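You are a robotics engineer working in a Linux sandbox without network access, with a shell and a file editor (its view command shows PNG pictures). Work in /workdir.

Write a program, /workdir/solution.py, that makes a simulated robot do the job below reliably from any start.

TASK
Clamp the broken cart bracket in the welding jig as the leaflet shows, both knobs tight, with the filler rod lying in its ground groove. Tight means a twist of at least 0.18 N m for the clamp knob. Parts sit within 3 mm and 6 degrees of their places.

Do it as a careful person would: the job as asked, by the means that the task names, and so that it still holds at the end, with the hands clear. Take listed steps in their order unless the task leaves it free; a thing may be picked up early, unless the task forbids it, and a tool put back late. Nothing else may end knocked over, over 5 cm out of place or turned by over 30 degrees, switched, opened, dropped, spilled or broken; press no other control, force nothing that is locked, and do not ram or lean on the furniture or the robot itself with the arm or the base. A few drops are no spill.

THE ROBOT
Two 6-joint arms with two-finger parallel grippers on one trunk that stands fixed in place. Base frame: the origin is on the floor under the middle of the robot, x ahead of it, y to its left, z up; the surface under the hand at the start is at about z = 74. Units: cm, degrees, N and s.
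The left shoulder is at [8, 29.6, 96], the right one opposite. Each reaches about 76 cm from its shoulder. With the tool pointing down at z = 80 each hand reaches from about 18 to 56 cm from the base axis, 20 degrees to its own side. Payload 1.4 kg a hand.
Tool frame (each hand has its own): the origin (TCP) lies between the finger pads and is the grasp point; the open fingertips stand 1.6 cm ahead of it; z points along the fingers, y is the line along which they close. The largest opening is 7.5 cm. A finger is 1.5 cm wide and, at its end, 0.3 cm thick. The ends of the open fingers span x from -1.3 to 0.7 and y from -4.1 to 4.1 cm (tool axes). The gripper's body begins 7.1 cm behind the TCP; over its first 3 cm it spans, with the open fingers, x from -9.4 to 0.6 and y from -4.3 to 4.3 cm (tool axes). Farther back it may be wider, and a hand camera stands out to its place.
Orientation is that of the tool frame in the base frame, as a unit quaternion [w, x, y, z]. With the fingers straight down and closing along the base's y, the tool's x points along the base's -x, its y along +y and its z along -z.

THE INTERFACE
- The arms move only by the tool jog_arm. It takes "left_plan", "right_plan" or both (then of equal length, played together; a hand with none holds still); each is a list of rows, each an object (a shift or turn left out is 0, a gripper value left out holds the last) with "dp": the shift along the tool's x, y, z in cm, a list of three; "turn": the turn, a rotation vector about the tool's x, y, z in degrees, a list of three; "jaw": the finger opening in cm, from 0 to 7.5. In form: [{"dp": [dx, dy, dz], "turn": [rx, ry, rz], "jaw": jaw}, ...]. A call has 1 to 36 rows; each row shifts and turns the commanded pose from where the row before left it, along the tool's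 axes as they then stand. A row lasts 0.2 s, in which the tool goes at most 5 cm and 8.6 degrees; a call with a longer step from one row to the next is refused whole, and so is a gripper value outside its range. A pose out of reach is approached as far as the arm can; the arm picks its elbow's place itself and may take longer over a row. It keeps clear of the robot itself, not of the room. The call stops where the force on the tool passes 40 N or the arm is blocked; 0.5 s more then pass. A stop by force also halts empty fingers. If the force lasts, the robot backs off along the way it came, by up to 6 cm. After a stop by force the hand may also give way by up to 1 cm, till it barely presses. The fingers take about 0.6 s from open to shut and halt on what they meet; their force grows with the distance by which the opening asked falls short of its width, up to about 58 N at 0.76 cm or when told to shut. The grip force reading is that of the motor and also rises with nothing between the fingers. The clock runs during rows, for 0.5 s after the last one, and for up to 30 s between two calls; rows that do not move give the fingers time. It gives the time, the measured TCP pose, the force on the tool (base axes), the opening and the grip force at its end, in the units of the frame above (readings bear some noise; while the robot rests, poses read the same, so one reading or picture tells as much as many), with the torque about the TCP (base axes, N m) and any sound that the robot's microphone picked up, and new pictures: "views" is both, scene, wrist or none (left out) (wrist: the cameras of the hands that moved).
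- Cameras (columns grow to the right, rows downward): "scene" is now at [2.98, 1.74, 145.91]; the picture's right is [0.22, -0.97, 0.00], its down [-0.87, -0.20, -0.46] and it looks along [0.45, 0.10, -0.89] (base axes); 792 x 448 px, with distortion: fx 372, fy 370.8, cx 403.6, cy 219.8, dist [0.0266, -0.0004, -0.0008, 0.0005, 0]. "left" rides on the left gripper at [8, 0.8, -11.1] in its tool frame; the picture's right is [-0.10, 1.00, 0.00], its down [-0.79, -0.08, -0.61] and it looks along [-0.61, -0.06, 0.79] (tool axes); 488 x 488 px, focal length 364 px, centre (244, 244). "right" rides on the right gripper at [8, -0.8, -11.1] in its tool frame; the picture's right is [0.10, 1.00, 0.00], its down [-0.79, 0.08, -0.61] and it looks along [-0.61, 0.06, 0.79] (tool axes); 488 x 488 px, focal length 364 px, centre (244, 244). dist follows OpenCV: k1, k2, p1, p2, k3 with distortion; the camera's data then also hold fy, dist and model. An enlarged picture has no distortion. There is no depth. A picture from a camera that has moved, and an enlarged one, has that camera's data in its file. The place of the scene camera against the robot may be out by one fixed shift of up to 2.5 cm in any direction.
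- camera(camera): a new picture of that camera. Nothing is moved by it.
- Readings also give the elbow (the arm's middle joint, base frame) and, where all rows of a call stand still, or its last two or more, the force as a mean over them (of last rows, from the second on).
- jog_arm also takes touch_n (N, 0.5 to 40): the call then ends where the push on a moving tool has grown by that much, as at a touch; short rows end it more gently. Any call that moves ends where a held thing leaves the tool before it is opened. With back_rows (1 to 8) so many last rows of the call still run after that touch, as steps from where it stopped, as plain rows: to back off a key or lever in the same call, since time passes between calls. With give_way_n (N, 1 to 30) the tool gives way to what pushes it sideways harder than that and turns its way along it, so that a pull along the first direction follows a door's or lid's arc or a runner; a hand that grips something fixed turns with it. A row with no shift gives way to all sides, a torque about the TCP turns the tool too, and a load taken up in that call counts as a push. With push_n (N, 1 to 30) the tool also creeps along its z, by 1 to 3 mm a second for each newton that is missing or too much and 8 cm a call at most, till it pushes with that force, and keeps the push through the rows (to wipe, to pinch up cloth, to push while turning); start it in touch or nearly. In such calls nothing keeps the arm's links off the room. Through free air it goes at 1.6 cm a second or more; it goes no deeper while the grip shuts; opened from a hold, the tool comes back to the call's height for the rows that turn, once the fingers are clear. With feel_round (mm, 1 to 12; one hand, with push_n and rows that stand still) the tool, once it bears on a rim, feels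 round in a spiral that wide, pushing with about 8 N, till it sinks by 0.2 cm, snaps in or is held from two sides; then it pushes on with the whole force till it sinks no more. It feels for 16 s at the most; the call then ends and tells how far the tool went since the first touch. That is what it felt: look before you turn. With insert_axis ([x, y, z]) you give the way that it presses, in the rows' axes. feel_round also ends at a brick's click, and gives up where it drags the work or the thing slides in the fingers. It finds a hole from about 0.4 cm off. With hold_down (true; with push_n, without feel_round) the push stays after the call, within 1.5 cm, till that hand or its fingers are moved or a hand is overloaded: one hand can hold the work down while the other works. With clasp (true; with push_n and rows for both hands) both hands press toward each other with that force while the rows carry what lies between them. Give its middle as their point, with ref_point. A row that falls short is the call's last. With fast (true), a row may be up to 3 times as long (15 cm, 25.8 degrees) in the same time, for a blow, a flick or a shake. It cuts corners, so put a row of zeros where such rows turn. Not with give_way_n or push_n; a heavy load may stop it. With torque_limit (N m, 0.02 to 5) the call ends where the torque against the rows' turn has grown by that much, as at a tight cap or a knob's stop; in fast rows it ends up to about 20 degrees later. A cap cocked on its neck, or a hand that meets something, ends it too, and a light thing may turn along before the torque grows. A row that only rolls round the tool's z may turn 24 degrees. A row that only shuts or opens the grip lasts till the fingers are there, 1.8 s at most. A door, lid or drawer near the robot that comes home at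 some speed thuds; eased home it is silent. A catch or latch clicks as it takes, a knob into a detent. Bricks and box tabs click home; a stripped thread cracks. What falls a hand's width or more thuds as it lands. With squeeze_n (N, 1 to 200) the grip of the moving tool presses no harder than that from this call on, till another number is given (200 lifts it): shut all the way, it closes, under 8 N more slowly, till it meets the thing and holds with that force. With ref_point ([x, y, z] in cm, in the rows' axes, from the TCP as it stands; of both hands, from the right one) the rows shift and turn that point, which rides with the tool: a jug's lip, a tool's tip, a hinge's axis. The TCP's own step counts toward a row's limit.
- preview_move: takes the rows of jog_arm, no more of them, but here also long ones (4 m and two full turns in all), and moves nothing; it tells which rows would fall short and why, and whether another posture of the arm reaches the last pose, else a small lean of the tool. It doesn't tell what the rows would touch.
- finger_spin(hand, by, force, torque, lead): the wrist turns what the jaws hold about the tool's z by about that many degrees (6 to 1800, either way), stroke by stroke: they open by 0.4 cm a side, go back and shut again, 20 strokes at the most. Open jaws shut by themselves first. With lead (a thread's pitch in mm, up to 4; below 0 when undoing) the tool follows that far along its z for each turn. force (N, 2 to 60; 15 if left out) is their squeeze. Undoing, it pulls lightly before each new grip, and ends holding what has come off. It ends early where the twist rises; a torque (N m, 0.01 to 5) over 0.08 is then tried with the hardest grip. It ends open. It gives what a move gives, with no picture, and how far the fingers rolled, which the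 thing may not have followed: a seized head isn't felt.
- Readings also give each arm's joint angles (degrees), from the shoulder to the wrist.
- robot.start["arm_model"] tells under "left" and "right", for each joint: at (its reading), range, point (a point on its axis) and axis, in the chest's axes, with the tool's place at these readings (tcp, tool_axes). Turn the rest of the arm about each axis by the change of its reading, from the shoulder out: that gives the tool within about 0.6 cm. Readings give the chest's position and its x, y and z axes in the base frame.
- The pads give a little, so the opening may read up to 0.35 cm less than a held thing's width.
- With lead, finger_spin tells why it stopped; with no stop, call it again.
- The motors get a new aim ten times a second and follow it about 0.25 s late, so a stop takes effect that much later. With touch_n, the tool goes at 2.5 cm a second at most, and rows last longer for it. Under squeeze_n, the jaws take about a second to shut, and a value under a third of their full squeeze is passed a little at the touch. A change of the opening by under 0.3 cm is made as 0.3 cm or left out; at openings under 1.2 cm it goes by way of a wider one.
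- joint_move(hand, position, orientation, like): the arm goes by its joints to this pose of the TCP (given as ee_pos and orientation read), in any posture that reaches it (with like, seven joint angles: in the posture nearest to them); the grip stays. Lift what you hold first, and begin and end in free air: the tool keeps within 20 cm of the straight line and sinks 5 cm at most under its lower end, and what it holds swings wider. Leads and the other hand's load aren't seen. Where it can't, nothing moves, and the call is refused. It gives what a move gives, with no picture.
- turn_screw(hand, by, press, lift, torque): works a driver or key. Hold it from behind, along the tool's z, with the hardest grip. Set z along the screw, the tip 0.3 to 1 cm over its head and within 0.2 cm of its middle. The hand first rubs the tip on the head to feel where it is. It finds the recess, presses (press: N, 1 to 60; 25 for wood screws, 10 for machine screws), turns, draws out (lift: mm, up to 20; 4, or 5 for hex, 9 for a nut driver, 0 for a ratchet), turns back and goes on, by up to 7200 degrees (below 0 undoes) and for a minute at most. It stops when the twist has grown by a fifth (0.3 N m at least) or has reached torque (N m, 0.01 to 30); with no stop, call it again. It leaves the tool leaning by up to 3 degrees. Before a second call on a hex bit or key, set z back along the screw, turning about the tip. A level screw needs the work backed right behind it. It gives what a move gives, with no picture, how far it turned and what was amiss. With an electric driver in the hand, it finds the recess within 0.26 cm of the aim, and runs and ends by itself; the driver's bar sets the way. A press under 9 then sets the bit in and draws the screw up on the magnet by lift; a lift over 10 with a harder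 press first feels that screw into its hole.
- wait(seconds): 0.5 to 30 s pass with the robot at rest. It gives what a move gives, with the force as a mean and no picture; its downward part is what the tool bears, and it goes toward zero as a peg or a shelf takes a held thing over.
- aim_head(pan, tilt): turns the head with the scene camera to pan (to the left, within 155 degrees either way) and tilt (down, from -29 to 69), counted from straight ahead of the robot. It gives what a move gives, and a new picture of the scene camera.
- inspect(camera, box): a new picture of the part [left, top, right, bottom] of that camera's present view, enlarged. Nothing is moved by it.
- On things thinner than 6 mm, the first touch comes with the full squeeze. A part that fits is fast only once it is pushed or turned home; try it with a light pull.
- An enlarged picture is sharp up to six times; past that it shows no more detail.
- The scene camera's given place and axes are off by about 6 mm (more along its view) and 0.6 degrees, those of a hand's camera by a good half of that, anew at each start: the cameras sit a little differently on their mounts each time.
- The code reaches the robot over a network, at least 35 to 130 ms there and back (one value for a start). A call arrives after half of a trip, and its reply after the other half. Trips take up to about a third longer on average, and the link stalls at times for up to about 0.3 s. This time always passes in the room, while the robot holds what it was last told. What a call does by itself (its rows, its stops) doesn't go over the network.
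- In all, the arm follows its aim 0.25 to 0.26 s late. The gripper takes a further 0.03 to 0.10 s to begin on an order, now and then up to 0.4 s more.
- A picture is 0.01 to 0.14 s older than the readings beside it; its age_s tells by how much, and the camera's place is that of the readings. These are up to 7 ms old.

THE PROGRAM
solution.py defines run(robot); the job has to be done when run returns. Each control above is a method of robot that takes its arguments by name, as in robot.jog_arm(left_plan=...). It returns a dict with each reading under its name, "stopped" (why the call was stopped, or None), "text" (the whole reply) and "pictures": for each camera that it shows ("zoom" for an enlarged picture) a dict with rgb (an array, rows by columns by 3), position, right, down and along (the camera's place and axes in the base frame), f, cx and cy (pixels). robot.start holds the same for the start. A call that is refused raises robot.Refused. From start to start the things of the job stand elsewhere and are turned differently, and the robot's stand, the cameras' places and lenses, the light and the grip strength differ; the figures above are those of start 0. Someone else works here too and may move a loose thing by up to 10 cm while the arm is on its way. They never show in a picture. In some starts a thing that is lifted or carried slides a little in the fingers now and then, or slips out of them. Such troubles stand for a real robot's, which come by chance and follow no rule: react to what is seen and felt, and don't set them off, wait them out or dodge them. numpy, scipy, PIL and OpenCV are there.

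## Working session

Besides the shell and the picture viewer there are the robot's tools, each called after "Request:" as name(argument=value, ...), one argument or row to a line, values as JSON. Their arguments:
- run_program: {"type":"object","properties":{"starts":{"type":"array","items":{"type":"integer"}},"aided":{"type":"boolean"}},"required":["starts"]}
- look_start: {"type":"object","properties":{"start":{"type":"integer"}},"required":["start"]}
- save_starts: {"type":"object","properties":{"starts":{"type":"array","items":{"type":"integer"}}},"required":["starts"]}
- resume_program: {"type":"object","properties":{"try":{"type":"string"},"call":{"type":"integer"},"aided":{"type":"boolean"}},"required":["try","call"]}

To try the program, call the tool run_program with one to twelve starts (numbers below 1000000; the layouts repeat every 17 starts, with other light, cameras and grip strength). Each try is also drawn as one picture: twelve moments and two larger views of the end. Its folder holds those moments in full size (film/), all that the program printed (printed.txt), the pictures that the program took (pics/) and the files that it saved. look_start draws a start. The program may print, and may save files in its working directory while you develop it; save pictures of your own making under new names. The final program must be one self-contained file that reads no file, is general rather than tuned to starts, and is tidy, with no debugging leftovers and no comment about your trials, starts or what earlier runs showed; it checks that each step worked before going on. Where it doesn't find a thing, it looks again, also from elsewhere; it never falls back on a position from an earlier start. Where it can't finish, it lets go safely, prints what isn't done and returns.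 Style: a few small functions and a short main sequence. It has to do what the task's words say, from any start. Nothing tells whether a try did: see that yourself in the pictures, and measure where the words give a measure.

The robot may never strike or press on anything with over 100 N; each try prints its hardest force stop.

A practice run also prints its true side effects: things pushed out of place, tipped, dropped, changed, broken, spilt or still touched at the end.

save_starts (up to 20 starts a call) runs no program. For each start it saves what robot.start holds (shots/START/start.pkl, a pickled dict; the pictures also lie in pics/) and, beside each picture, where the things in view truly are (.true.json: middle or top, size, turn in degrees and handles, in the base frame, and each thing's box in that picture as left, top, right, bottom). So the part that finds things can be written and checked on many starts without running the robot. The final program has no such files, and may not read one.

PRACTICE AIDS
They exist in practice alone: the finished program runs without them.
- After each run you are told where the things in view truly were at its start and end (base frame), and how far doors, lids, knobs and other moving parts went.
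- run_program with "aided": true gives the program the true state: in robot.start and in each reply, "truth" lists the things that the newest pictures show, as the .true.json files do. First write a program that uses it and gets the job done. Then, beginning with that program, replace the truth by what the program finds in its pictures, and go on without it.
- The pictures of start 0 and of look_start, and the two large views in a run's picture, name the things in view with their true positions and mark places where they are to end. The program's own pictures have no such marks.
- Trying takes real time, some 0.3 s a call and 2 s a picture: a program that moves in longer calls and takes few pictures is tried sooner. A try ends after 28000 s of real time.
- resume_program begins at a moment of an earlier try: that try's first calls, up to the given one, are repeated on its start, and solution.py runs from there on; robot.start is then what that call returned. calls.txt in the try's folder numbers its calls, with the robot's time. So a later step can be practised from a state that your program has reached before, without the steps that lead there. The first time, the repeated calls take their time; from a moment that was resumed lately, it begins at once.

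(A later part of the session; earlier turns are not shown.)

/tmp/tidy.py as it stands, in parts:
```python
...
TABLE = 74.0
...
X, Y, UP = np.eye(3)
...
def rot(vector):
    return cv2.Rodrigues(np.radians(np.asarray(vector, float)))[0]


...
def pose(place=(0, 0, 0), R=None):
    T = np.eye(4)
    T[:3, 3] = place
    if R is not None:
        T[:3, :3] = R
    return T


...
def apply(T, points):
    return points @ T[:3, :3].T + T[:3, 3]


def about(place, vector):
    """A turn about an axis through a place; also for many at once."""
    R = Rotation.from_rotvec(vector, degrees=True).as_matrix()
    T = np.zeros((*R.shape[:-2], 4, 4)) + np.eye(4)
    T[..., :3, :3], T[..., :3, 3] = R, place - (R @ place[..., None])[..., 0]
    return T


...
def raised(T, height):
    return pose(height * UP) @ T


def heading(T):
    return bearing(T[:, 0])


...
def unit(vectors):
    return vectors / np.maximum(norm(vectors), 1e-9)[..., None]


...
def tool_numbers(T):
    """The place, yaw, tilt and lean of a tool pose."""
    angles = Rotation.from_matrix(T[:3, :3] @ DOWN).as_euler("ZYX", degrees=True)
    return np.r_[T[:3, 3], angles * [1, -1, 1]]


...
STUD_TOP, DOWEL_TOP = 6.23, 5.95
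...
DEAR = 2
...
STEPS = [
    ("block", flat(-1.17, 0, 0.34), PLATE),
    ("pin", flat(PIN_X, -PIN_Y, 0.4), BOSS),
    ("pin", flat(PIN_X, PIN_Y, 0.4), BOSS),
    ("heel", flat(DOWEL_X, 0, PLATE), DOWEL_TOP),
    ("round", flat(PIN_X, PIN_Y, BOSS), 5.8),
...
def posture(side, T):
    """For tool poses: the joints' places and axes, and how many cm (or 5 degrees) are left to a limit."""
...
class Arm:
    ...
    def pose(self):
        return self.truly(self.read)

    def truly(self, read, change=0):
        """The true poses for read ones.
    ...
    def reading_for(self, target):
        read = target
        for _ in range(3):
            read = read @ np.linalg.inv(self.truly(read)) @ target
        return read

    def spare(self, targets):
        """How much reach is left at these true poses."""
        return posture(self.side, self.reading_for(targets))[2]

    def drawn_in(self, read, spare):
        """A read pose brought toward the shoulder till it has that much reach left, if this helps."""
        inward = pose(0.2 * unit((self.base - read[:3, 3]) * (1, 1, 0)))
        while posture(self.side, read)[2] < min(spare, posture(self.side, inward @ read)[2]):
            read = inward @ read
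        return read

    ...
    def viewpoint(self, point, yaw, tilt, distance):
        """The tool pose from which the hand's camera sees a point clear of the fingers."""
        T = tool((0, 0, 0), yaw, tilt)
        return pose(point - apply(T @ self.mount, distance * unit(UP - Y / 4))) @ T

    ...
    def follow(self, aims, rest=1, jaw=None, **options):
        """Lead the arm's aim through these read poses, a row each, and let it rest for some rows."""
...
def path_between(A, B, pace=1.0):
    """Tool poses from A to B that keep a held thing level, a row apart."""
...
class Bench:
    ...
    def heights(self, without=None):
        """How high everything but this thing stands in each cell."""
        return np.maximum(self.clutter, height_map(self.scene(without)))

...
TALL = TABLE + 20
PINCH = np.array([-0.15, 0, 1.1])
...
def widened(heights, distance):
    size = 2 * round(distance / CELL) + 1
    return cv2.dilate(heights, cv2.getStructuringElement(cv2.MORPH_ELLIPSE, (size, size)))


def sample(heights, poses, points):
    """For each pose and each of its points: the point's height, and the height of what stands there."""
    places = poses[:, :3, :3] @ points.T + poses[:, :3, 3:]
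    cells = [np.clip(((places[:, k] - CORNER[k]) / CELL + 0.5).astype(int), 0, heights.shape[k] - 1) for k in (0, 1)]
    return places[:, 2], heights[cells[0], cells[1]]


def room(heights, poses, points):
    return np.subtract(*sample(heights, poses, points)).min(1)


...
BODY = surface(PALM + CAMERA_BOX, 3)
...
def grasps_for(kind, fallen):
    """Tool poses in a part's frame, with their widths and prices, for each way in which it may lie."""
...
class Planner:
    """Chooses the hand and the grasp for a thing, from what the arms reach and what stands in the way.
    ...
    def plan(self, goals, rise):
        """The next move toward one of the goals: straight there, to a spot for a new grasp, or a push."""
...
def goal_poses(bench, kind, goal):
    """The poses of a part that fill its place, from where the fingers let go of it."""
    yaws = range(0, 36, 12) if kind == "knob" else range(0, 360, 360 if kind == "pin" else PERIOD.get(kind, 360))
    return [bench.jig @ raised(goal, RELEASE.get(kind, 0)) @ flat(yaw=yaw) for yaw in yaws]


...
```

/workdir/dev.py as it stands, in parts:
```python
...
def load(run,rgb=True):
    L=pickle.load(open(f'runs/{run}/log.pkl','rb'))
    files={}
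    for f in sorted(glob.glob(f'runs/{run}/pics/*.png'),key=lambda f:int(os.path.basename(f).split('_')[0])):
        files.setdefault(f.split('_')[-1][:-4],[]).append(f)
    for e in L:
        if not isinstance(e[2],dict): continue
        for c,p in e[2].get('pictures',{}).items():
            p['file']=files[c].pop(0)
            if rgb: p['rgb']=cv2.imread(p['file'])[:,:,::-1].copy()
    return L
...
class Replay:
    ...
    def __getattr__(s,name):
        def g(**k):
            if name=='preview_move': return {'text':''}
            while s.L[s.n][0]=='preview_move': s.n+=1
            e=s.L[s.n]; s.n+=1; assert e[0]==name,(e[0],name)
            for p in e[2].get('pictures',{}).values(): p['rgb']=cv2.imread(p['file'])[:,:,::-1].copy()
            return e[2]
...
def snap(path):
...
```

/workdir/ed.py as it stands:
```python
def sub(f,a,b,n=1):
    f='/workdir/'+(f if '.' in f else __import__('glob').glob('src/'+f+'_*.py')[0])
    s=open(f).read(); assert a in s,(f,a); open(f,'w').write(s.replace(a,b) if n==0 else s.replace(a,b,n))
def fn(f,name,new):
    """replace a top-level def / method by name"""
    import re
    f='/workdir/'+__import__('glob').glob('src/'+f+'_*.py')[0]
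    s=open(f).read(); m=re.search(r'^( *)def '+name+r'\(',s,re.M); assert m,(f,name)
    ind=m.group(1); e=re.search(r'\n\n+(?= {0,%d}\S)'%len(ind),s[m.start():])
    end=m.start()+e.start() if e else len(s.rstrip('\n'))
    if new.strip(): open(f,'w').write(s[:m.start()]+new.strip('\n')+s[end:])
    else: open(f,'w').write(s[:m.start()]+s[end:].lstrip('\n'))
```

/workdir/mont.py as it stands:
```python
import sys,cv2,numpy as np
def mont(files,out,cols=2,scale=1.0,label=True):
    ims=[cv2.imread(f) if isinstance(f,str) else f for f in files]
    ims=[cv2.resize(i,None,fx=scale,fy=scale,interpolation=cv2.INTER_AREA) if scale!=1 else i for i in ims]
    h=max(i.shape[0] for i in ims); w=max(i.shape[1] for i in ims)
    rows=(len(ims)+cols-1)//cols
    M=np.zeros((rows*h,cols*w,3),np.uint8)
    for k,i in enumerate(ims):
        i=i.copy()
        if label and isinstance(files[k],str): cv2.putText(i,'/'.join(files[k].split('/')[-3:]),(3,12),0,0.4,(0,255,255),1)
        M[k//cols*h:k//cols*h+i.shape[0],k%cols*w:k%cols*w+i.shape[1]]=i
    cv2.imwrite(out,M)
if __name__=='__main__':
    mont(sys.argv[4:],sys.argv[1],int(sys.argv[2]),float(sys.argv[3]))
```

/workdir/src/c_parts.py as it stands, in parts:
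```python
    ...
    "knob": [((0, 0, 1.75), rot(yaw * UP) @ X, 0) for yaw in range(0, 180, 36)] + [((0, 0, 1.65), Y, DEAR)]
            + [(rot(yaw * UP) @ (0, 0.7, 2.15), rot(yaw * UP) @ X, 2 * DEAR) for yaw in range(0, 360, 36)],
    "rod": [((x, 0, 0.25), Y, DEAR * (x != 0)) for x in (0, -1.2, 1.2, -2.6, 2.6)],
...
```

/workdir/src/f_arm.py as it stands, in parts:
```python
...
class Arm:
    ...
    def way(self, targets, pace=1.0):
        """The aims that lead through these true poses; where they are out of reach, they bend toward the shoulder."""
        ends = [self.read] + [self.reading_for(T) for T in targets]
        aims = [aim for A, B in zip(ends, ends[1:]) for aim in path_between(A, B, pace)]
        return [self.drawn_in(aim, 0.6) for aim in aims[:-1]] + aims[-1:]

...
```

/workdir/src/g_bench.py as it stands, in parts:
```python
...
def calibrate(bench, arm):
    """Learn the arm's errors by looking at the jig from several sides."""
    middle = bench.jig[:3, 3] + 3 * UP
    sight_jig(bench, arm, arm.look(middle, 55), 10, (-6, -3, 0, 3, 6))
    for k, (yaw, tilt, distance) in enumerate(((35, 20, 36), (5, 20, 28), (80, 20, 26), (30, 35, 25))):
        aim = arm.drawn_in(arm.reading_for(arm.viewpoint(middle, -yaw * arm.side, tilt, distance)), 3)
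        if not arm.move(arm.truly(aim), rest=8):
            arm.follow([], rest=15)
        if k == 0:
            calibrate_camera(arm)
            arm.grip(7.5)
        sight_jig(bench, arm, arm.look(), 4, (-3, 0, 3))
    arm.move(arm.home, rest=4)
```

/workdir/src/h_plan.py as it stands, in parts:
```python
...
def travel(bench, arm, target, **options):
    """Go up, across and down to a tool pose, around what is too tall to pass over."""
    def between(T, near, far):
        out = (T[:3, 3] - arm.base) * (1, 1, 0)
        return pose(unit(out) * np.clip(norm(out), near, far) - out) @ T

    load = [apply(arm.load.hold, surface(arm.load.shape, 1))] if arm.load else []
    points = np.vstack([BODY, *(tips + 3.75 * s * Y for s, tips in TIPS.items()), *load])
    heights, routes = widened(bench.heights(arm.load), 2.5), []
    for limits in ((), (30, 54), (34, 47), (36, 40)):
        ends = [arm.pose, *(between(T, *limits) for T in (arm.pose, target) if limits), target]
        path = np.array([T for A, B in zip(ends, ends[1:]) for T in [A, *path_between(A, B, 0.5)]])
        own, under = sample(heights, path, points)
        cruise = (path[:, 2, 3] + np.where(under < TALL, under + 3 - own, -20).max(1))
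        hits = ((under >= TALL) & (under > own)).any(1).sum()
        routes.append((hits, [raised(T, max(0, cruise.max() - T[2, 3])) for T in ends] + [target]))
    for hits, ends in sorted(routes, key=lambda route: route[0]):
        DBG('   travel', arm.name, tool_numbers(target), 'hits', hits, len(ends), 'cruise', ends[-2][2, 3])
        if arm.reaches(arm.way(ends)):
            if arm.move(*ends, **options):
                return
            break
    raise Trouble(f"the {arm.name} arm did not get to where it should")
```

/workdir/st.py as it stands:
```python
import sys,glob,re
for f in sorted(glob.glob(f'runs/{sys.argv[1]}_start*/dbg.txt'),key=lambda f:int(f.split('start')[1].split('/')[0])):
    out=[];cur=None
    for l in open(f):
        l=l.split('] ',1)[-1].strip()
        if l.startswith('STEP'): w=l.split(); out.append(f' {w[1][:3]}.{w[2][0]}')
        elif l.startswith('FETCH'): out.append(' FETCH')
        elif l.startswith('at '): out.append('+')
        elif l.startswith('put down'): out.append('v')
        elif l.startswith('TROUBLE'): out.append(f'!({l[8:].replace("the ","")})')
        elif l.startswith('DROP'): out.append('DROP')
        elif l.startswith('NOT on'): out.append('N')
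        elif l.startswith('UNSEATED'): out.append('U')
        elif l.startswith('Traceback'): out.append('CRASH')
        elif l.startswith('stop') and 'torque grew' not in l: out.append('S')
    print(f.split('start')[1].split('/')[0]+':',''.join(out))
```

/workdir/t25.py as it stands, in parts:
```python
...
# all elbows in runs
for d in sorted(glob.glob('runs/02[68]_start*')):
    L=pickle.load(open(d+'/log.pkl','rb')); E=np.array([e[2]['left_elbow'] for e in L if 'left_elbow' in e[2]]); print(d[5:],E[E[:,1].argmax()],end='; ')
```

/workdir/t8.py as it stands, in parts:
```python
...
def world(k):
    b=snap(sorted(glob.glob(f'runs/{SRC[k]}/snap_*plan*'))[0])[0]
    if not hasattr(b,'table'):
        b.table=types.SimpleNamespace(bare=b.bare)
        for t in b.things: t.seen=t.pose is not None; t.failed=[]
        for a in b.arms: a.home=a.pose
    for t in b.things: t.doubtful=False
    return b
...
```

```bash
cd /workdir; python3 st.py 023; python3 st.py 024; python3 st.py 020; python3 st.py 021;  grep -H -B4 -A1 'DROP' runs/02[0-9]*/dbg.txt | cut -c1-230 | head -80
```

```text
21:  blo.l+ pin.l+ pin.l+ hee.r+ rou.l+ squ.r+ str.r+ str.lv str.r+ kno.r+ kno.r+ rod.r+
22:  blo.l+ pin.l+ pin.l+ hee.rSDROP!(a part slipped out of fingers) hee.r+ rou.l+ squ.rv squ.r+ str.lv str.l+ str.l+ kno.l+ kno.r+ rod.l+
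23:  blo.l+ pin.l+ pin.l+ hee.r+ rou.l!(round is out of reach) rou.l!(round is out of reach) rou.l!(round is out of reach)
29:  blo.r+ pin.l+ pin.l+ hee.rSDROP!(a part slipped out of fingers)!(no heel is to be seen)!(no heel is to be seen)
31:  blo.l+ pin.l++ pin.l+ hee.r+ rou.l+ squ.r+ str.lNNNNNN+S str.rSDROP!(a part slipped out of fingers) str.rNNNNNS+NNNNS+NNNNS+!(strap does not go in)v str.rNNNNNNS+NNNNNNS+NNNNNNS+!(strap does not go in)v
32:  blo.l+ pin.l++ pin.l+ hee.r+ rou.r+ squ.r+ str.l!(strap is not where it was) str.l+ str.r+ kno.r+ kno.r+ rod.r+
33:  blo.lv blo.l+ pin.l+ pin.lSDROP!(a part slipped out of fingers)!(no pin is to be seen)!(no pin is to be seen)
38:  blo.l+ pin.l+ pin.l+ hee.r+ rou.l+ squ.r+ str.r+ str.lv str.r+ kno.r+ kno.r+ rod.r+
39:  blo.l+ pin.l+ pin.l+ hee.r+ rou.l+ squ.r!(square is not where it was) squ.rv squ.r+ str.l+ str.lv str.lSDROP!(a part slipped out of fingers) str.l+ kno.l+ kno.r+ rod.l+
40:  blo.l+ pin.l+ pin.l+ hee.r+ rou.l!(round is out of reach) rou.l!(round is out of reach) rou.l!(round is out of reach)
48:  blo.l+ pin.l++ pin.l+ hee.r+ rou.l+ squ.r+ str.l+ str.r+ kno.rv kno.r+ kno.r+ rod.r+
49:  blo.l+ pin.l!(pin is out of reach) pin.l!(pin is out of reach) pin.l!(pin is out of reach)
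0: 
1: 
2: 
3: 
7: 
8: 
9: 
10: 
11: 
13: 
4:  blo.l+++!(block does not go in)v blo.l!(block is not where it was) blo.r++ pin.l+ pin.l+ hee.r+ hee.r+ hee.r+ hee.r+ hee.r+ hee.r+ hee.r+ hee.r+ hee.r+ hee.r+ hee.r+ hee.r+
5:  blo.l+ pin.l+ pin.l+ hee.r+ hee.l+ rou.l+ squ.rv squ.r+ str.lv str.l+ str.l+ kno.l+ kno.r+ rod.l+
6:  blo.l+++ pin.l+ pin.l+ hee.r+ hee.r+ hee.r+ hee.r+ hee.r+ hee.r+ hee.r+ hee.r+ hee.r+ hee.r+ hee.r+ hee.r+
11:  blo.l++ pin.l+ pin.l+ hee.l+ rou.l+ squ.r+ str.l+ str.l!(strap is out of reach) str.l!(strap is out of reach) str.l!(strap is out of reach)
14:  blo.l+++!(block does not go in)v blo.r+++ pin.l++ pin.l+ hee.r+ rou.l+ squ.r+ str.l+ str.r+ kno.r+ kno.r+ rod.r+
15:  blo.l+ pin.l++ pin.l+ hee.r+ hee.r+ hee.r+ hee.r+ hee.r+ hee.r+ hee.r+ hee.r+ hee.r+ hee.r+ hee.r+ hee.r+
0: CRASH
8: CRASH
9: CRASH
runs/023_start22/dbg.txt-[198 265s]    locate heel 0.77 [ 0.37 -0.19 -0.29  0.16 -0.08 -0.01] d036
runs/023_start22/dbg.txt-[200 266s]    gripped 1.51 1.58 [ 0.09  0.31  0.32  0.06 -0.03  0.01] [ 0.  -0.7  0.4]
runs/023_start22/dbg.txt-[201 268s]    travel right [48.7   5.92 85.37 89.94 40.23  0.  ] hits 2 3 cruise 86.16
runs/023_start22/dbg.txt-[203 269s]    stop jog_arm stopped in row 4 (right hand): the held thing left the tool; the commanded pose is now the measured one
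runs/023_start22/dbg.txt:[203 269s]    DROP heel 0.00 [56.27 -1.23 86.28 74.38 40.15  0.67]
runs/023_start22/dbg.txt-[203 269s] TROUBLE a part slipped out of the fingers
--
runs/023_start29/dbg.txt-[317 269s]    locate heel 0.76 [ 0.41 -0.77 -0.1   0.13 -0.05 -0.09] d036
runs/023_start29/dbg.txt-[319 270s]    gripped 1.53 1.58 [-0.    0.2  -0.14 -0.09 -0.02 -0.04] [-0.7 -1.   3.6]
runs/023_start29/dbg.txt-[320 272s]    travel right [48.48 -2.7  85.41 89.81 24.76  0.  ] hits 0 3 cruise 86.19
runs/023_start29/dbg.txt-[322 273s]    stop jog_arm stopped in row 6 (right hand): the held thing left the tool; the commanded pose is now the measured one
runs/023_start29/dbg.txt:[322 273s]    DROP heel 0.00 [ 34.42 -27.74  86.27 -24.04  25.11   0.61]
runs/023_start29/dbg.txt-[322 273s] TROUBLE a part slipped out of the fingers
--
runs/023_start31/dbg.txt-[323 407s]    locate strap 0.62 [ 0.2  -0.09  0.08 -0.02 -0.06  0.03] d068
runs/023_start31/dbg.txt-[325 408s]    gripped 2.08 2.16 [-0.11 -0.42  0.03  0.04 -0.06 -0.04] [0.6 1.6 2.3]
runs/023_start31/dbg.txt-[326 409s]    travel right [ 50.88 -14.04  84.53   0.07  39.82   0.  ] hits 0 3 cruise 85.05
runs/023_start31/dbg.txt-[328 410s]    stop jog_arm stopped in row 3 (right hand): the held thing left the tool; the commanded pose is now the measured one
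runs/023_start31/dbg.txt:[328 410s]    DROP strap 0.00 [32.77 22.86 84.49 61.67 39.44  0.25]
runs/023_start31/dbg.txt-[328 410s] TROUBLE a part slipped out of the fingers
--
runs/023_start33/dbg.txt-[140 252s]    locate pin 0.54 [ 0.27  0.12 -0.34 -0.07  0.04  0.35] d032
runs/023_start33/dbg.txt-[142 253s]    locate pin 0.57 [-0.11 -0.24  0.28 -0.04  0.11 -0.  ] d033
runs/023_start33/dbg.txt-[144 255s]    gripped 1.08 1.20 [-0.37 -0.32  0.    0.08 -0.08  0.01] [ 0.  -0.4  0. ]
runs/023_start33/dbg.txt-[145 256s]    stop jog_arm stopped in row 5 (left hand): the held thing left the tool; the commanded pose is now the measured one
runs/023_start33/dbg.txt:[145 256s]    DROP pin 0.00 [50.69 36.2  82.77 10.66 19.93  0.5 ]
runs/023_start33/dbg.txt-[145 256s] TROUBLE a part slipped out of the fingers
--
runs/023_start39/dbg.txt-[439 472s]    locate strap 0.75 [ 0.07  0.23  0.29 -0.01  0.01 -0.02] d067
runs/023_start39/dbg.txt-[441 473s]    gripped 2.10 2.16 [-0.19 -0.    0.19 -0.    0.01  0.01] [-0.9  1.   0.7]
runs/023_start39/dbg.txt-[442 474s]    travel left [44.6   0.97 84.69 -0.17 19.94  0.  ] hits 0 3 cruise 85.19
runs/023_start39/dbg.txt-[444 475s]    stop jog_arm stopped in row 4 (left hand): the held thing left the tool; the commanded pose is now the measured one
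runs/023_start39/dbg.txt:[444 475s]    DROP strap 0.00 [34.68 29.61 85.29 84.86 20.89 -0.01]
runs/023_start39/dbg.txt-[444 475s] TROUBLE a part slipped out of the fingers
```

```bash
cd /workdir; grep -h -B7 -A2 'did not get' runs/026_start1/dbg.txt runs/028_start30/dbg.txt | cut -c1-250; grep -h -B6 'did not get' runs/026_start13/dbg.txt | cut -c1-200 | head -30; grep -h -A25 'STEP knob right' runs/028_start13/dbg.txt | cut -c1-220;  grep -h -A12 'STEP knob right' runs/028_start30/dbg.txt | cut -c1-220 | head -16
```

```text
[608 1127s]    short ['left hand out of reach, approached as far as the arm can: row 3 (row 3: joint 4 at its end (1 is at the shoulder); short by 1.1 cm and 0.0 degrees)'] [ 0.9   2.55  1.18 -0.53  0.09  2.78]
[608 1128s]    travel left [ 22.  32. 107. -25.  36.   0.] hits 0 3 cruise 107.00
[609 1128s]    travel left [ 22.  32. 107. -25.  36.   0.] hits 0 5 cruise 107.00
[610 1128s]    travel left [ 22.  32. 107. -25.  36.   0.] hits 0 5 cruise 107.00
[611 1128s]    travel left [ 22.  32. 107. -25.  36.   0.] hits 0 5 cruise 107.00
[613 1130s]    stop jog_arm stopped in row 3 (left hand): the held thing left the tool; the commanded pose is now the measured one
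[613 1130s]    short ['left hand out of reach, approached as far as the arm can: row 2 (row 2: joint 4 at its end (1 is at the shoulder); short by 1.1 cm and 0.0 degrees)', 'stopped in row 3 (left hand): the held thing left the tool; the commanded po
[613 1130s] TROUBLE in clearing the left arm did not get to where it should
[615 1131s]    short ['left hand out of reach, approached as far as the arm can: row 3 (row 3: joint 4 at its end (1 is at the shoulder); short by 1.1 cm and 0.0 degrees)'] [ 0.04  0.34 -0.07  0.15 -0.04  2.74]
[615 1131s]    travel left [ 22.  32. 107. -25.  36.   0.] hits 0 3 cruise 107.00
--
[227 415s]       miss [ 0.2  -0.2  -0.18  0.07 -0.03 -0.06] 0.08
[228 416s]       sink 1.16 [-0.51 -0.49 -0.29  0.16 -0.1  -0.78] [1.8 0.1 0.8] [ 0.14  0.01 -0.01]
[229 417s]       at [-0.68 -0.36  0.05  0.26 -0.07 -0.24]
[229 417s]    travel left [ 58.93   6.12  85.18 -88.22  50.36  -3.08] hits 0 3 cruise 86.02
[230 417s]    travel left [ 58.93   6.12  85.18 -88.22  50.36  -3.08] hits 0 5 cruise 86.02
[231 418s]    travel left [ 58.93   6.12  85.18 -88.22  50.36  -3.08] hits 0 5 cruise 86.02
[232 418s]    travel left [ 58.93   6.12  85.18 -88.22  50.36  -3.08] hits 0 5 cruise 86.02
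[233 418s] TROUBLE the left arm did not get to where it should
[234 419s]    travel left [36.57 12.05 78.73 31.65 50.36 -3.08] hits 0 3 cruise 86.02
[237 426s]    put down 0.66 [ 0.71  0.68 -0.99  0.23  0.06 -0.37] d047
[248 506s]       sink -0.38 [ 0.26 -0.04  0.1   0.04  0.12  0.12] [-3.1  0.3 -1.7] [ 0.09 -0.01  0.11]
[249 507s]       down [-0.19  0.72  0.4  -0.01  0.03  1.76]
[249 508s]    travel left [ 59.47   8.53  85.   -87.26  50.26  -3.22] hits 0 3 cruise 85.78
[250 508s]    travel left [ 59.47   8.53  85.   -87.26  50.26  -3.22] hits 0 5 cruise 85.79
[251 508s]    travel left [ 59.47   8.53  85.   -87.26  50.26  -3.22] hits 0 5 cruise 85.79
[252 509s]    travel left [ 59.47   8.53  85.   -87.26  50.26  -3.22] hits 0 5 cruise 85.79
[253 509s] TROUBLE the left arm did not get to where it should
--
[387 779s]    locate heel 0.90 [ 0.27 -0.32  0.01  0.01  0.04 -0.06] d061
[389 780s]    gripped 1.52 1.58 1.58 [ 0.05 -0.1  -0.08 -0.05 -0.04  0.03] [ 0.5 -0.1  1.1]
[390 781s]    travel left [ 59.37   7.97  85.45  90.6  -35.1    0.  ] hits 0 3 cruise 86.24
[391 783s]    travel left [ 59.37   7.97  85.45  90.6  -35.1    0.  ] hits 0 5 cruise 86.23
[392 784s]    travel left [ 59.37   7.97  85.45  90.6  -35.1    0.  ] hits 0 5 cruise 86.23
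[393 785s]    travel left [ 59.37   7.97  85.45  90.6  -35.1    0.  ] hits 0 5 cruise 86.23
[394 786s] TROUBLE the left arm did not get to where it should
--
[530 936s]       sink 0.52 [-0.26  0.25 -0.03 -0.   -0.05 -0.33] [-4.4  0.9  1.1] [ 0.   -0.22  0.05]
[531 937s]       sink 0.52 [-0.84  0.04 -0.09 -0.09 -0.13 -0.19] [-1.2  1.9  6. ] [ 0.03 -0.32  0.15]
[532 938s]       sink -0.48 [ 0.11 -0.11 -0.04  0.02  0.02  0.06] [-4.1  1.1  0.7] [-0.06 -0.22  0.22]
[533 939s]       down [-1.62  0.42  0.26 -0.04 -0.01  1.35]
[533 939s]    travel left [ 59.48   8.54  85.17 -87.11  50.21  -3.06] hits 0 3 cruise 85.95
[535 940s]    short ["left hand out of reach, approached as far as the arm can: row 4 (row 4: the arm can't take that pose from this posture; short by 0.3 cm and 0.0 degrees)"] [-1.33  0.75 -0.19  0.0
[535 940s] TROUBLE the left arm did not get to where it should
[528 931s] STEP knob right 13.28 [ 75.69 -21.05  76.74   4.22  58.     0.  ] [37.74  4.13 76.74  6.   58.    0.  ] twist 0.00 [-1.08  1.33  2.74] 5.13
[528 931s]    travel right [ 75.69 -21.05  80.64   4.22  58.     0.  ] hits 0 3 cruise 80.65
[531 937s]    locate knob 0.54 [-0.14  0.58  3.14 -0.55 -0.2   0.05] d090
[533 939s]    locate knob 0.56 [ 0.07  0.33  2.07 -0.09 -0.32 -0.2 ] d091
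[535 941s]    gripped 0.00 3.33 3.33 [-0.14 -0.28  0.28 -0.02 -0.05  0.  ] [-5.3 -0.9  0.7]
[536 942s] TROUBLE the fingers missed the knob
[538 944s]    travel right [ 22. -32. 107.  25.  36.  -0.] hits 0 3 cruise 107.00
[544 953s]    found knob 0.55 None
[545 955s]    travel right [ 22. -32. 107.  25.  36.  -0.] hits 0 3 cruise 107.00
[547 958s]    examined knob [ 77.46 -20.73  75.  ] 0.18 [ 75.53 -13.21  74.62] [ 0.83 -0.16  0.53] -0.21 9 d092
[548 961s]    travel right [ 22. -32. 107.  25.  36.  -0.] hits 0 3 cruise 107.00
[550 964s]    examined knob [ 76.   -59.75  75.  ] 0.42 [ 79.81 -65.2   76.29] [-0.09  0.06 -0.99] -0.14 9 d093
[551 966s]    travel right [ 22. -32. 107.  25.  36.  -0.] hits 0 3 cruise 107.00
[553 970s]    examined knob [ 50.   -62.25  75.  ] 0.39 [ 47.38 -57.32  74.84] [ 0.85 -0.01  0.53] 0.09 9 d094
[554 972s]    travel left [ 22.  32. 107. -25.  36.   0.] hits 0 3 cruise 107.00
[556 976s]    examined knob [34.5  52.75 75.  ] 0.26 [32.36 54.38 75.2 ] [ 1.   -0.07  0.03] -0.39 9 d095
[557 979s]    travel right [ 22. -32. 107.  25.  36.  -0.] hits 0 3 cruise 107.00
[559 982s]    examined knob [74.75 -9.25 75.  ] 0.64 [78.32 -5.07 75.49] [ 1.   -0.05  0.04] -0.09 9 d096
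[559 1028s] TROUBLE the knob is out of reach
[564 1047s]    travel right [ 22. -32. 107.  25.  36.  -0.] hits 0 3 cruise 107.00
[566 1050s]    examined knob [78.41 -3.93 75.  ] 0.63 [78.31 -5.09 75.51] [ 1.   -0.04  0.04] -0.06 9 d097
[566 1095s] TROUBLE the knob is out of reach
[571 1118s]    travel right [ 22. -32. 107.  25.  36.  -0.] hits 0 3 cruise 107.00
[573 1123s]    examined knob [78.41 -3.95 75.  ] 0.64 [78.33 -5.07 75.49] [ 1.   -0.04  0.04] -0.07 9 d098
[573 1166s] TROUBLE the knob is out of reach
[578 1189s]    travel right [ 22. -32. 107.  25.  36.  -0.] hits 0 3 cruise 107.00
[589 1013s] STEP knob right 13.17 [ 74.95 -21.11  76.74   4.    58.     0.  ] [37.24  2.38 76.74  6.   58.    0.  ] twist 0.00 [-1.08  1.33  2.74] 5.13
[589 1013s]    travel right [ 74.95 -21.11  80.64   4.    58.     0.  ] hits 0 3 cruise 80.65
[592 1018s]    locate knob 0.50 [-0.02  0.74  1.73 -0.47 -0.11 -0.22] d095
[594 1020s]    locate knob 0.44 [ 0.01  0.44  2.88 -0.17 -0.3  -0.12] d096
[596 1022s]    gripped 3.26 3.33 3.33 [ 0.06 -0.   -0.12 -0.01  0.01 -0.02] [-1.6  0.6  0.5]
[597 1024s]    travel right [37.25  2.38 78.72  6.   58.    0.  ] hits 0 3 cruise 85.54
[600 1031s]    put down 0.56 [ 0.26  0.15 -0.48 -0.01 -0.12  0.08] d097
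[602 1034s]       sink 0.51 [ 0.23 -0.24 -0.14  0.12  0.04 -0.41] [-0.6  0.1  1.3] [-0.02  0.01  0.02]
[603 1035s]       sink 0.51 [ 0.67 -1.17 -0.34  0.29  0.23 -0.08] [-1.  -0.8  5.1] [-0.04  0.07  0.03]
[604 1036s]       sink -0.33 [-0.18  0.34  0.05 -0.05 -0.07  0.1 ] [ 0.3 -0.1  0.8] [ 0.03 -0.03  0.03]
[606 1038s]    travel right [ 22. -32. 107.  25.  36.  -0.] hits 0 3 cruise 107.00
[612 1046s]    found knob 0.78 (array([39.28,  2.48]), 56)
[614 1047s] STEP knob right 0.81 [ 39.43   1.66  76.62 109.52  40.    -0.  ] [55.79 -1.88 82.72 66.13 40.    0.  ] twist 0.00 [-0.58 -0.59  2.62] 5.21
[614 1048s]    travel right [ 39.43   1.66  80.92 109.52  40.    -0.  ] hits 0 3 cruise 80.93
[617 1052s]    locate knob 0.63 [-0.35 -0.35 -0.64  0.02  0.36  0.26] d098
[619 1054s]    locate knob 0.53 [ 0.17 -0.11 -0.75 -0.04  0.02 -0.03] d099
```

```bash
cd /workdir; cat > /tmp/a.py <<'EOF'
import sys; sys.path.insert(0,'/workdir')
from dev import *
import re
for run in sorted(glob.glob('runs/02[68]_start*')):
    L=pickle.load(open(run+'/log.pkl','rb'))
    n=0
    for i,e in enumerate(L):
        if e[0]=='preview_move' and 'short' in e[2]['text']:
            rows=list(e[1].values())[0]
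            if len(rows)>3:
                print(run[5:],i,len(rows),e[2]['text'][:230].replace('\n',' '))
        if e[0]=='jog_arm' and 'out of reach' in e[2]['text']:
            print(run[5:],i,'JOG',[l for l in e[2]['text'].split('\n') if 'row' in l][0][:200])
EOF
python3 /tmp/a.py | cut -c1-260 | head -70
```

```text
026_start1 605 JOG left hand out of reach, approached as far as the arm can: row 11 (row 11: joint 4 at its end (1 is at the shoulder); short by 0.3 cm and 7.0 degrees)
026_start1 606 JOG left hand out of reach, approached as far as the arm can: row 2 (row 2: joint 4 at its end (1 is at the shoulder); short by 2.0 cm and 6.0 degrees)
026_start1 608 JOG left hand out of reach, approached as far as the arm can: row 3 (row 3: joint 4 at its end (1 is at the shoulder); short by 1.1 cm and 0.0 degrees)
026_start1 609 20 left hand would fall short: row 2 (row 2: joint 4 at its end (1 is at the shoulder); short by 1.1 cm and 0.0 degrees; another posture of the arm reaches the last pose)
026_start1 610 26 left hand would fall short: row 2 (row 2: joint 4 at its end (1 is at the shoulder); short by 1.1 cm and 0.0 degrees; another posture of the arm reaches the last pose)
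026_start1 611 28 left hand would fall short: row 2 (row 2: joint 4 at its end (1 is at the shoulder); short by 1.1 cm and 0.0 degrees; another posture of the arm reaches the last pose)
026_start1 613 JOG left hand out of reach, approached as far as the arm can: row 2 (row 2: joint 4 at its end (1 is at the shoulder); short by 1.1 cm and 0.0 degrees)
026_start1 615 JOG left hand out of reach, approached as far as the arm can: row 3 (row 3: joint 4 at its end (1 is at the shoulder); short by 1.1 cm and 0.0 degrees)
026_start11 552 JOG right hand out of reach, approached as far as the arm can: row 12 (row 12: joint 4 at its end (1 is at the shoulder); short by 0.2 cm and 3.0 degrees)
026_start11 554 JOG right hand out of reach, approached as far as the arm can: row 12 (row 12: joint 4 at its end (1 is at the shoulder); short by 0.2 cm and 3.0 degrees)
026_start11 556 JOG right hand out of reach, approached as far as the arm can: row 12 (row 12: joint 4 at its end (1 is at the shoulder); short by 0.3 cm and 3.0 degrees)
026_start11 558 JOG right hand out of reach, approached as far as the arm can: row 12 (row 12: joint 4 at its end (1 is at the shoulder); short by 0.2 cm and 3.0 degrees)
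026_start11 565 JOG right hand out of reach, approached as far as the arm can: row 2 (row 2: joint 4 at its end (1 is at the shoulder); short by 0.2 cm and 3.0 degrees)
026_start13 250 4 left hand would fall short: row 4 (row 4: the arm can't take that pose from this posture; short by 0.4 cm and 0.0 degrees; no clear posture reaches the last pose from here; it does with the tool turned by [10.0, -7.0, 9.0] degrees
026_start13 251 8 left hand would fall short: row 8 (row 8: the arm can't take that pose from this posture; short by 0.3 cm and 0.0 degrees; no clear posture reaches the last pose from here; it does with the tool turned by [10.0, -7.0, 9.0] degrees
026_start13 252 12 left hand would fall short: row 12 (row 12: the arm can't take that pose from this posture; short by 0.4 cm and 0.0 degrees; no clear posture reaches the last pose from here; it does with the tool turned by [10.0, -7.0, 9.0] degre
026_start13 253 16 left hand would fall short: row 16 (row 16: the arm can't take that pose from this posture; short by 0.3 cm and 0.0 degrees; no clear posture reaches the last pose from here; it does with the tool turned by [10.0, -7.0, 9.0] degre
026_start13 255 25 left hand would fall short: row 8, 9, 10, 11, 13 (row 8: joint 4 at its end (1 is at the shoulder); short by 0.7 cm and 4.0 degrees; another posture of the arm reaches the last pose)
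026_start13 256 28 left hand would fall short: row 10, 11, 12, 13, 15 (row 10: joint 4 at its end (1 is at the shoulder); short by 0.4 cm and 2.0 degrees; another posture of the arm reaches the last pose)
026_start13 296 23 left hand would fall short: row 7, 8, 9, 11 (row 7: joint 4 at its end (1 is at the shoulder); short by 0.8 cm and 3.0 degrees; another posture of the arm reaches the last pose)
026_start13 297 26 left hand would fall short: row 9, 10, 11 (row 9: joint 4 at its end (1 is at the shoulder); short by 1.1 cm and 3.0 degrees; another posture of the arm reaches the last pose)
026_start13 391 22 left hand would fall short: row 7, 8, 9, 10, 11, 12, 13, 14, 15, 16, 17, 18, 19, 20, 21, 22 (row 7: joint 4 at its end (1 is at the shoulder); short by 5.9 cm and 9.0 degrees; another posture of the arm reaches the last pose)
026_start13 392 24 left hand would fall short: row 8, 9, 10, 11, 12, 13, 14, 15, 16, 17, 18, 19, 20, 21, 22, 23, 24 (row 8: joint 4 at its end (1 is at the shoulder); short by 7.0 cm and 9.0 degrees; another posture of the arm reaches the last pose)
026_start13 393 25 left hand would fall short: row 8, 9, 10, 11, 12, 13, 14, 15, 16, 17, 18, 19, 20, 21, 22, 23, 24, 25 (row 8: joint 4 at its end (1 is at the shoulder); short by 5.4 cm and 9.0 degrees; another posture of the arm reaches the last p
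026_start13 394 26 left hand would fall short: row 9, 10, 11, 12, 13, 14, 15, 16, 17, 18, 19, 20, 21, 22, 23, 24, 25, 26 (row 9: joint 4 at its end (1 is at the shoulder); short by 6.4 cm and 10.0 degrees; another posture of the arm reaches the last
026_start13 535 JOG left hand out of reach, approached as far as the arm can: row 4 (row 4: the arm can't take that pose from this posture; short by 0.3 cm and 0.0 degrees)
026_start13 538 23 left hand would fall short: row 8 (row 8: joint 4 at its end (1 is at the shoulder); short by 0.3 cm and 6.0 degrees; another posture of the arm reaches the last pose)
026_start8 639 JOG right hand out of reach, approached as far as the arm can: row 12 (row 12: joint 4 at its end (1 is at the shoulder); short by 0.2 cm and 6.0 degrees)
026_start8 640 JOG right hand out of reach, approached as far as the arm can: row 2 (row 2: joint 4 at its end (1 is at the shoulder); short by 0.4 cm and 6.0 degrees)
026_start8 642 JOG right hand out of reach, approached as far as the arm can: row 12 (row 12: joint 4 at its end (1 is at the shoulder); short by 0.2 cm and 6.0 degrees)
026_start8 643 JOG right hand out of reach, approached as far as the arm can: row 2 (row 2: joint 4 at its end (1 is at the shoulder); short by 0.4 cm and 5.0 degrees)
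026_start8 645 JOG right hand out of reach, approached as far as the arm can: row 12 (row 12: joint 4 at its end (1 is at the shoulder); short by 0.2 cm and 6.0 degrees)
026_start8 647 JOG right hand out of reach, approached as far as the arm can: row 12 (row 12: the arm can't take that pose from this posture; short by 0.2 cm and 6.0 degrees)
026_start8 648 JOG right hand out of reach, approached as far as the arm can: row 2 (row 2: joint 4 at its end (1 is at the shoulder); short by 0.3 cm and 5.0 degrees)
026_start8 650 JOG right hand out of reach, approached as far as the arm can: row 12 (row 12: joint 4 at its end (1 is at the shoulder); short by 0.2 cm and 5.0 degrees)
028_start30 230 4 left hand would fall short: row 4 (row 4: the arm can't take that pose from this posture; short by 0.8 cm and 0.0 degrees; no clear posture reaches the last pose from here; it does with the tool turned by [10.0, -7.0, 8.0] degrees
028_start30 231 8 left hand would fall short: row 8 (row 8: the arm can't take that pose from this posture; short by 0.7 cm and 0.0 degrees; no clear posture reaches the last pose from here; it does with the tool turned by [10.0, -7.0, 8.0] degrees
028_start30 232 12 left hand would fall short: row 12 (row 12: the arm can't take that pose from this posture; short by 0.8 cm and 0.0 degrees; no clear posture reaches the last pose from here; it does with the tool turned by [10.0, -7.0, 8.0] degre
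028_start30 233 16 left hand would fall short: row 16 (row 16: the arm can't take that pose from this posture; short by 0.8 cm and 0.0 degrees; no clear posture reaches the last pose from here; it does with the tool turned by [10.0, -7.0, 8.0] degre
```

```bash
cd /workdir; cat > /tmp/e.py <<'EOF'
import sys; sys.path.insert(0,'/workdir')
from ed import *
fn('f','drawn_in','''
    def eased(self, read, spare):
        """A read pose shifted or tipped in the arm's plane till it has that much reach left, as far as this helps."""
        while True:
            out = unit((read[:3, 3] - self.base) * (1, 1, 0))
            tips = about(read[:3, 3], np.outer((-0.3, 0.3), np.cross(UP, out)))
            choices = np.array([np.eye(4), pose(-0.2 * out), pose(0.2 * out), *tips]) @ read
            spares = posture(self.side, choices)[2]
            if spares[0] > min(spare, spares.max() - 0.02):
                return read
            read = choices[spares.argmax()]
''')
fn('f','way','''
    def way(self, targets, pace=1.0, spare=0.4):
        """The aims that lead through these true poses, bent where the arm would have too little reach left."""
        ends = [self.read] + [self.reading_for(T) for T in targets]
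        aims = [self.read] + [self.eased(aim, spare) for A, B in zip(ends, ends[1:]) for aim in path_between(A, B, pace)]
        return [aim for A, B in zip(aims, aims[1:]) for aim in path_between(A, B, 1.45)]
''')
fn('f','move','''
    def move(self, *targets, spare=0.5, **options):
        self.aim = self.read
        return self.follow(self.way(targets, spare), **options)
''')
sub('f','def way(self, targets, pace=1.0, spare=0.4):','def way(self, targets, spare=0.5):')
sub('f','for aim in path_between(A, B, pace)]\n        return [aim','for aim in path_between(A, B)]\n        return [aim')
sub('g','''        aim = arm.drawn_in(arm.reading_for(arm.viewpoint(middle, -yaw * arm.side, tilt, distance)), 3)
        if not arm.move(arm.truly(aim), rest=8):''','''        if not arm.move(arm.viewpoint(middle, -yaw * arm.side, tilt, distance), spare=3, rest=8):''')
# elbow
sub('h','''    heights, routes = widened(bench.heights(arm.load), 2.5), []
''','''    heights, walls, routes = widened(bench.heights(arm.load), 2.5), widened(bench.clutter, 8), []
''')
sub('h','''        hits = ((under >= TALL) & (under > own)).any(1).sum()
''','''        beside_elbow = sample(walls, np.eye(4)[None], posture(arm.side, path)[0][:, 2])[1][0]
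        hits = (((under >= TALL) & (under > own)).any(1) | (beside_elbow >= TALL)).sum()
''')
# knob grips
sub('c','''            + [(rot(yaw * UP) @ (0, 0.7, 2.15), rot(yaw * UP) @ X, 2 * DEAR) for yaw in range(0, 360, 36)],''',
'''            + [(rot(yaw * UP) @ (0, short, 2.1), rot(yaw * UP) @ X, DEAR + 4 * short)
               for yaw in range(0, 360, 18) for short in (0, 0.35, 0.7)],''')
EOF
python3 /tmp/e.py; cat > t26.py <<'EOF'
from t8 import *
for k in (13,):
    b=world(k)
    t=max((t for t in b.things if t.kind=='knob'),key=lambda t:t.pose[0,3]); T0=t.pose.copy(); print(T0[:3,3],heading(T0))
    for dx in (0.5,0.25,0,-0.25,-0.5,-0.75,-1):
        t.pose=pose((dx,0,0))@T0; t0=time.time()
        goals=goal_poses(b,'knob',STEPS[8][1]); m=Planner(b,t).plan(goals,STUD_TOP+1.5+TABLE-goals[0][2,3])
        print(dx,round(m.cost,1),None if m.cost==np.inf else (tool_numbers(t.pose@m.start),apply(m.grasp,PINCH),heading(m.grasp)),round(time.time()-t0))
EOF
python3 t26.py; ls shots | tr '\n' ' '
```

```text
[ 77.4  -20.84  74.  ] 58.06579587106949
0.5 inf None 17
0.25 inf None 16
0 inf None 16
-0.25 inf None 16
-0.5 inf None 16
-0.75 15.6 (array([ 75.01, -20.52,  76.69, -10.93,  58.  ,   0.  ]), array([-0.48,  0.52,  2.24]), np.float64(126.0)) 15
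-1 14.2 (array([ 74.73, -20.42,  76.69, -13.93,  58.  ,   0.  ]), array([-0.22,  0.67,  2.24]), np.float64(108.0)) 14
0 1 10 11 12 13 14 15 16 2 3 4 5 6 7 8 9 
```

Request:
save_starts(
  starts=[13,30,47,64,81,98],
)

```text
shots/13: start.pkl, pics/000_scene.true.json, pics/000_right.true.json, pics/000_left.true.json
shots/30: start.pkl, pics/000_scene.true.json, pics/000_right.true.json, pics/000_left.true.json
shots/47: start.pkl, pics/000_scene.true.json, pics/000_right.true.json, pics/000_left.true.json
shots/64: start.pkl, pics/000_scene.true.json, pics/000_right.true.json, pics/000_left.true.json
shots/81: start.pkl, pics/000_scene.true.json, pics/000_right.true.json, pics/000_left.true.json
shots/98: start.pkl, pics/000_scene.true.json, pics/000_right.true.json, pics/000_left.true.json
```

```bash
cd /workdir; python3 - <<'EOF'
import json
for s in (13,30,47,64,81,98):
    d=json.load(open(f'shots/{s}/pics/000_scene.true.json'))
    d=d if isinstance(d,list) else d.get('things',d)
    print(s,[(t['centre'],t['yaw']) for t in d if t['name']=='clamp knob'])
EOF
cat > /tmp/a.py <<'EOF'
import sys; sys.path.insert(0,'/workdir')
from t8 import *
b=world(13)
t=max((t for t in b.things if t.kind=='knob'),key=lambda t:t.pose[0,3])
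p=Planner(b,t); G,W,P=grasps_for('knob',False); print(len(G))
tools=t.pose@G
for T,w,pr in zip(tools,W,P):
    n=tool_numbers(T)
    if n[4]>52 and abs(n[3]-7)<30:
        print(n,round(w,2),pr,room(p.heights[0.75],T[None],BODY),b.arms[1].spare(T[None]),b.arms[1].spare(raised(T,3.6)[None]))
print(b.arms[1].errors)
EOF
python3 /tmp/a.py
```

```text
13 [([75.7, -21.7, 75.1], 129.0), ([39.7, 2.4, 75.1], -84.0)]
30 [([75.7, -21.7, 75.1], 129.0), ([39.7, 2.4, 75.1], -84.0)]
47 [([75.7, -21.6, 75.1], 129.0), ([39.7, 2.5, 75.1], -84.0)]
64 [([75.7, -21.7, 75.1], 129.0), ([39.7, 2.4, 75.1], -84.0)]
81 [([39.7, 2.4, 75.1], -84.0)]
98 [([75.7, -21.7, 75.1], 129.0), ([39.7, 2.4, 75.1], -84.0)]
2548
[ 76.42 -21.03  76.4    4.07  55.     0.  ] 3.41 0.0 [-1.8] [-1.01] [-0.93]
[ 76.39 -21.03  76.34   4.07  58.     0.  ] 3.41 0.0 [-2.72] [-0.16] [-0.]
[ 76.44 -20.6   76.75 -13.93  55.     0.  ] 3.5 2.0 [1.2] [-2.1] [-2.06]
[ 76.41 -20.59  76.69 -13.93  58.     0.  ] 3.5 2.0 [0.43] [-1.29] [-1.18]
[ 76.1  -20.52  76.75 -13.93  55.     0.  ] 3.41 3.4 [1.2] [-1.78] [-1.74]
[ 76.07 -20.52  76.69 -13.93  58.     0.  ] 3.41 3.4 [0.43] [-0.97] [-0.87]
[ 75.76 -20.43  76.75 -13.93  55.     0.  ] 3.04 4.8 [1.2] [-1.47] [-1.44]
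[ 75.73 -20.42  76.69 -13.93  58.     0.  ] 3.04 4.8 [0.43] [-0.66] [-0.56]
[ 76.42 -21.03  76.75   4.07  55.     0.  ] 3.41 2.0 [-1.45] [-0.99] [-0.93]
[ 76.39 -21.03  76.69   4.07  58.     0.  ] 3.41 2.0 [-2.37] [-0.14] [-0.]
[ 76.07 -21.06  76.75   4.07  55.     0.  ] 3.41 3.4 [-1.45] [-0.64] [-0.58]
[ 76.05 -21.06  76.69   4.07  58.     0.  ] 3.41 3.4 [-2.37] [0.26] [0.4]
[ 75.72 -21.04  76.75   4.07  55.     0.  ] 3.33 4.8 [-1.45] [-0.3] [-0.24]
[ 75.69 -21.04  76.69   4.07  58.     0.  ] 3.33 4.8 [-2.37] [0.64] [0.78]
[ 76.48 -21.21  76.75  22.07  55.     0.  ] 3.5 2.0 [-1.45] [-1.56] [-1.52]
[ 76.46 -21.22  76.69  22.07  58.     0.  ] 3.5 2.0 [-2.37] [-0.73] [-0.62]
[ 76.16 -21.34  76.75  22.07  55.     0.  ] 3.5 3.4 [-1.6] [-1.23] [-1.18]
[ 76.13 -21.35  76.69  22.07  58.     0.  ] 3.5 3.4 [-2.37] [-0.4] [-0.28]
[ 75.83 -21.47  76.75  22.07  55.     0.  ] 3.5 4.8 [-1.45] [-0.9] [-0.85]
[ 75.81 -21.48  76.69  22.07  58.     0.  ] 3.5 4.8 [-2.37] [-0.07] [0.08]
[ 76.44 -20.6   76.75 -13.93  55.     0.  ] 3.5 2.0 [1.2] [-2.1] [-2.06]
[ 76.41 -20.59  76.69 -13.93  58.     0.  ] 3.5 2.0 [0.43] [-1.29] [-1.18]
[ 76.78 -20.68  76.75 -13.93  55.     0.  ] 3.5 3.4 [1.2] [-2.42] [-2.38]
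[ 76.75 -20.68  76.69 -13.93  58.     0.  ] 3.5 3.4 [0.43] [-1.6] [-1.5]
[ 77.12 -20.77  76.75 -13.93  55.     0.  ] 3.5 4.8 [1.2] [-2.73] [-2.69]
[ 77.09 -20.76  76.69 -13.93  58.     0.  ] 3.5 4.8 [0.43] [-1.92] [-1.81]
[ 76.42 -21.03  76.75   4.07  55.     0.  ] 3.41 2.0 [-1.45] [-0.99] [-0.93]
[ 76.39 -21.03  76.69   4.07  58.     0.  ] 3.41 2.0 [-2.37] [-0.14] [-0.]
[ 76.77 -21.01  76.75   4.07  55.     0.  ] 3.41 3.4 [-1.45] [-1.34] [-1.28]
[ 76.74 -21.01  76.69   4.07  58.     0.  ] 3.41 3.4 [-2.37] [-0.49] [-0.36]
[ 77.12 -20.98  76.75   4.07  55.     0.  ] 3.41 4.8 [-1.45] [-1.69] [-1.63]
[ 77.09 -20.98  76.69   4.07  58.     0.  ] 3.41 4.8 [-2.37] [-0.83] [-0.71]
[ 76.48 -21.21  76.75  22.07  55.     0.  ] 3.5 2.0 [-1.45] [-1.56] [-1.52]
[ 76.46 -21.22  76.69  22.07  58.     0.  ] 3.5 2.0 [-2.37] [-0.73] [-0.62]
[ 76.81 -21.08  76.75  22.07  55.     0.  ] 3.5 3.4 [-1.45] [-1.9] [-1.85]
[ 76.78 -21.08  76.69  22.07  58.     0.  ] 3.5 3.4 [-2.37] [-1.06] [-0.95]
[ 0.35  0.74 -1.4  -3.14  0.89  3.54  0.17  0.06  0.4   0.13  0.04 -0.3   0.   -0.61  0.35  0.82  0.12 -0.   -0.08]
```

```bash
cd /workdir; cat > t26.py <<'EOF'
from t8 import *
for s in (13,30):
    b=snap([f for f in sorted(glob.glob(f'runs/028_start{s}/snap_*plan*')) if int(f.split('_')[-2])<(529 if s==13 else 590)][-1])[0]
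    t=max((t for t in b.things if t.kind=='knob'),key=lambda t:t.pose[0,3]); T0=t.pose.copy(); print(T0[:3,3],heading(T0))
    for dx in (0.5,0,-0.5,-1):
        t.pose=pose((dx,0,0))@T0; t0=time.time()
        goals=goal_poses(b,'knob',STEPS[8][1]); m=Planner(b,t).plan(goals,STUD_TOP+1.5+TABLE-goals[0][2,3])
        print(dx,round(m.cost,1),None if m.cost==np.inf else (tool_numbers(t.pose@m.start),apply(m.grasp,PINCH),heading(m.grasp),m.arm.spare((t.pose@m.start)[None])),round(time.time()-t0))
EOF
python3 t26.py
```

```text
[ 77.39 -20.83  74.  ] 58.218473502634566
0.5 inf None 17
0 14.7 (array([ 75.69, -21.05,  76.69,   4.22,  58.  ,   0.  ]), array([-0.48,  0.52,  2.24]), np.float64(126.0), array([0.62])) 15
-0.5 12.3 (array([ 75.89, -21.03,  76.69,   4.22,  58.  ,   0.  ]), array([-0.1 , -0.07,  2.24]), np.float64(126.0), array([0.4])) 16
-1 11.4 (array([ 75.39, -21.03,  76.69,   4.22,  58.  ,   0.  ]), array([-0.1 , -0.07,  2.24]), np.float64(126.0), array([0.93])) 15
[ 76.65 -20.9   74.  ] 57.999935265369764
0.5 inf None 17
0 inf None 16
-0.5 inf None 17
-1 inf None 18
```

```bash
cd /workdir; python3 - <<'EOF'
import cv2,numpy as np
a=[cv2.imread(f) for f in ('runs/028_start13/d091.jpg','runs/028_start30/d096.jpg')]
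cv2.imwrite('v/a.png',np.hstack([cv2.resize(i[60:420,190:550],None,fx=2,fy=2,interpolation=cv2.INTER_CUBIC) for i in a]))
EOF
```

```text
(no output)
```

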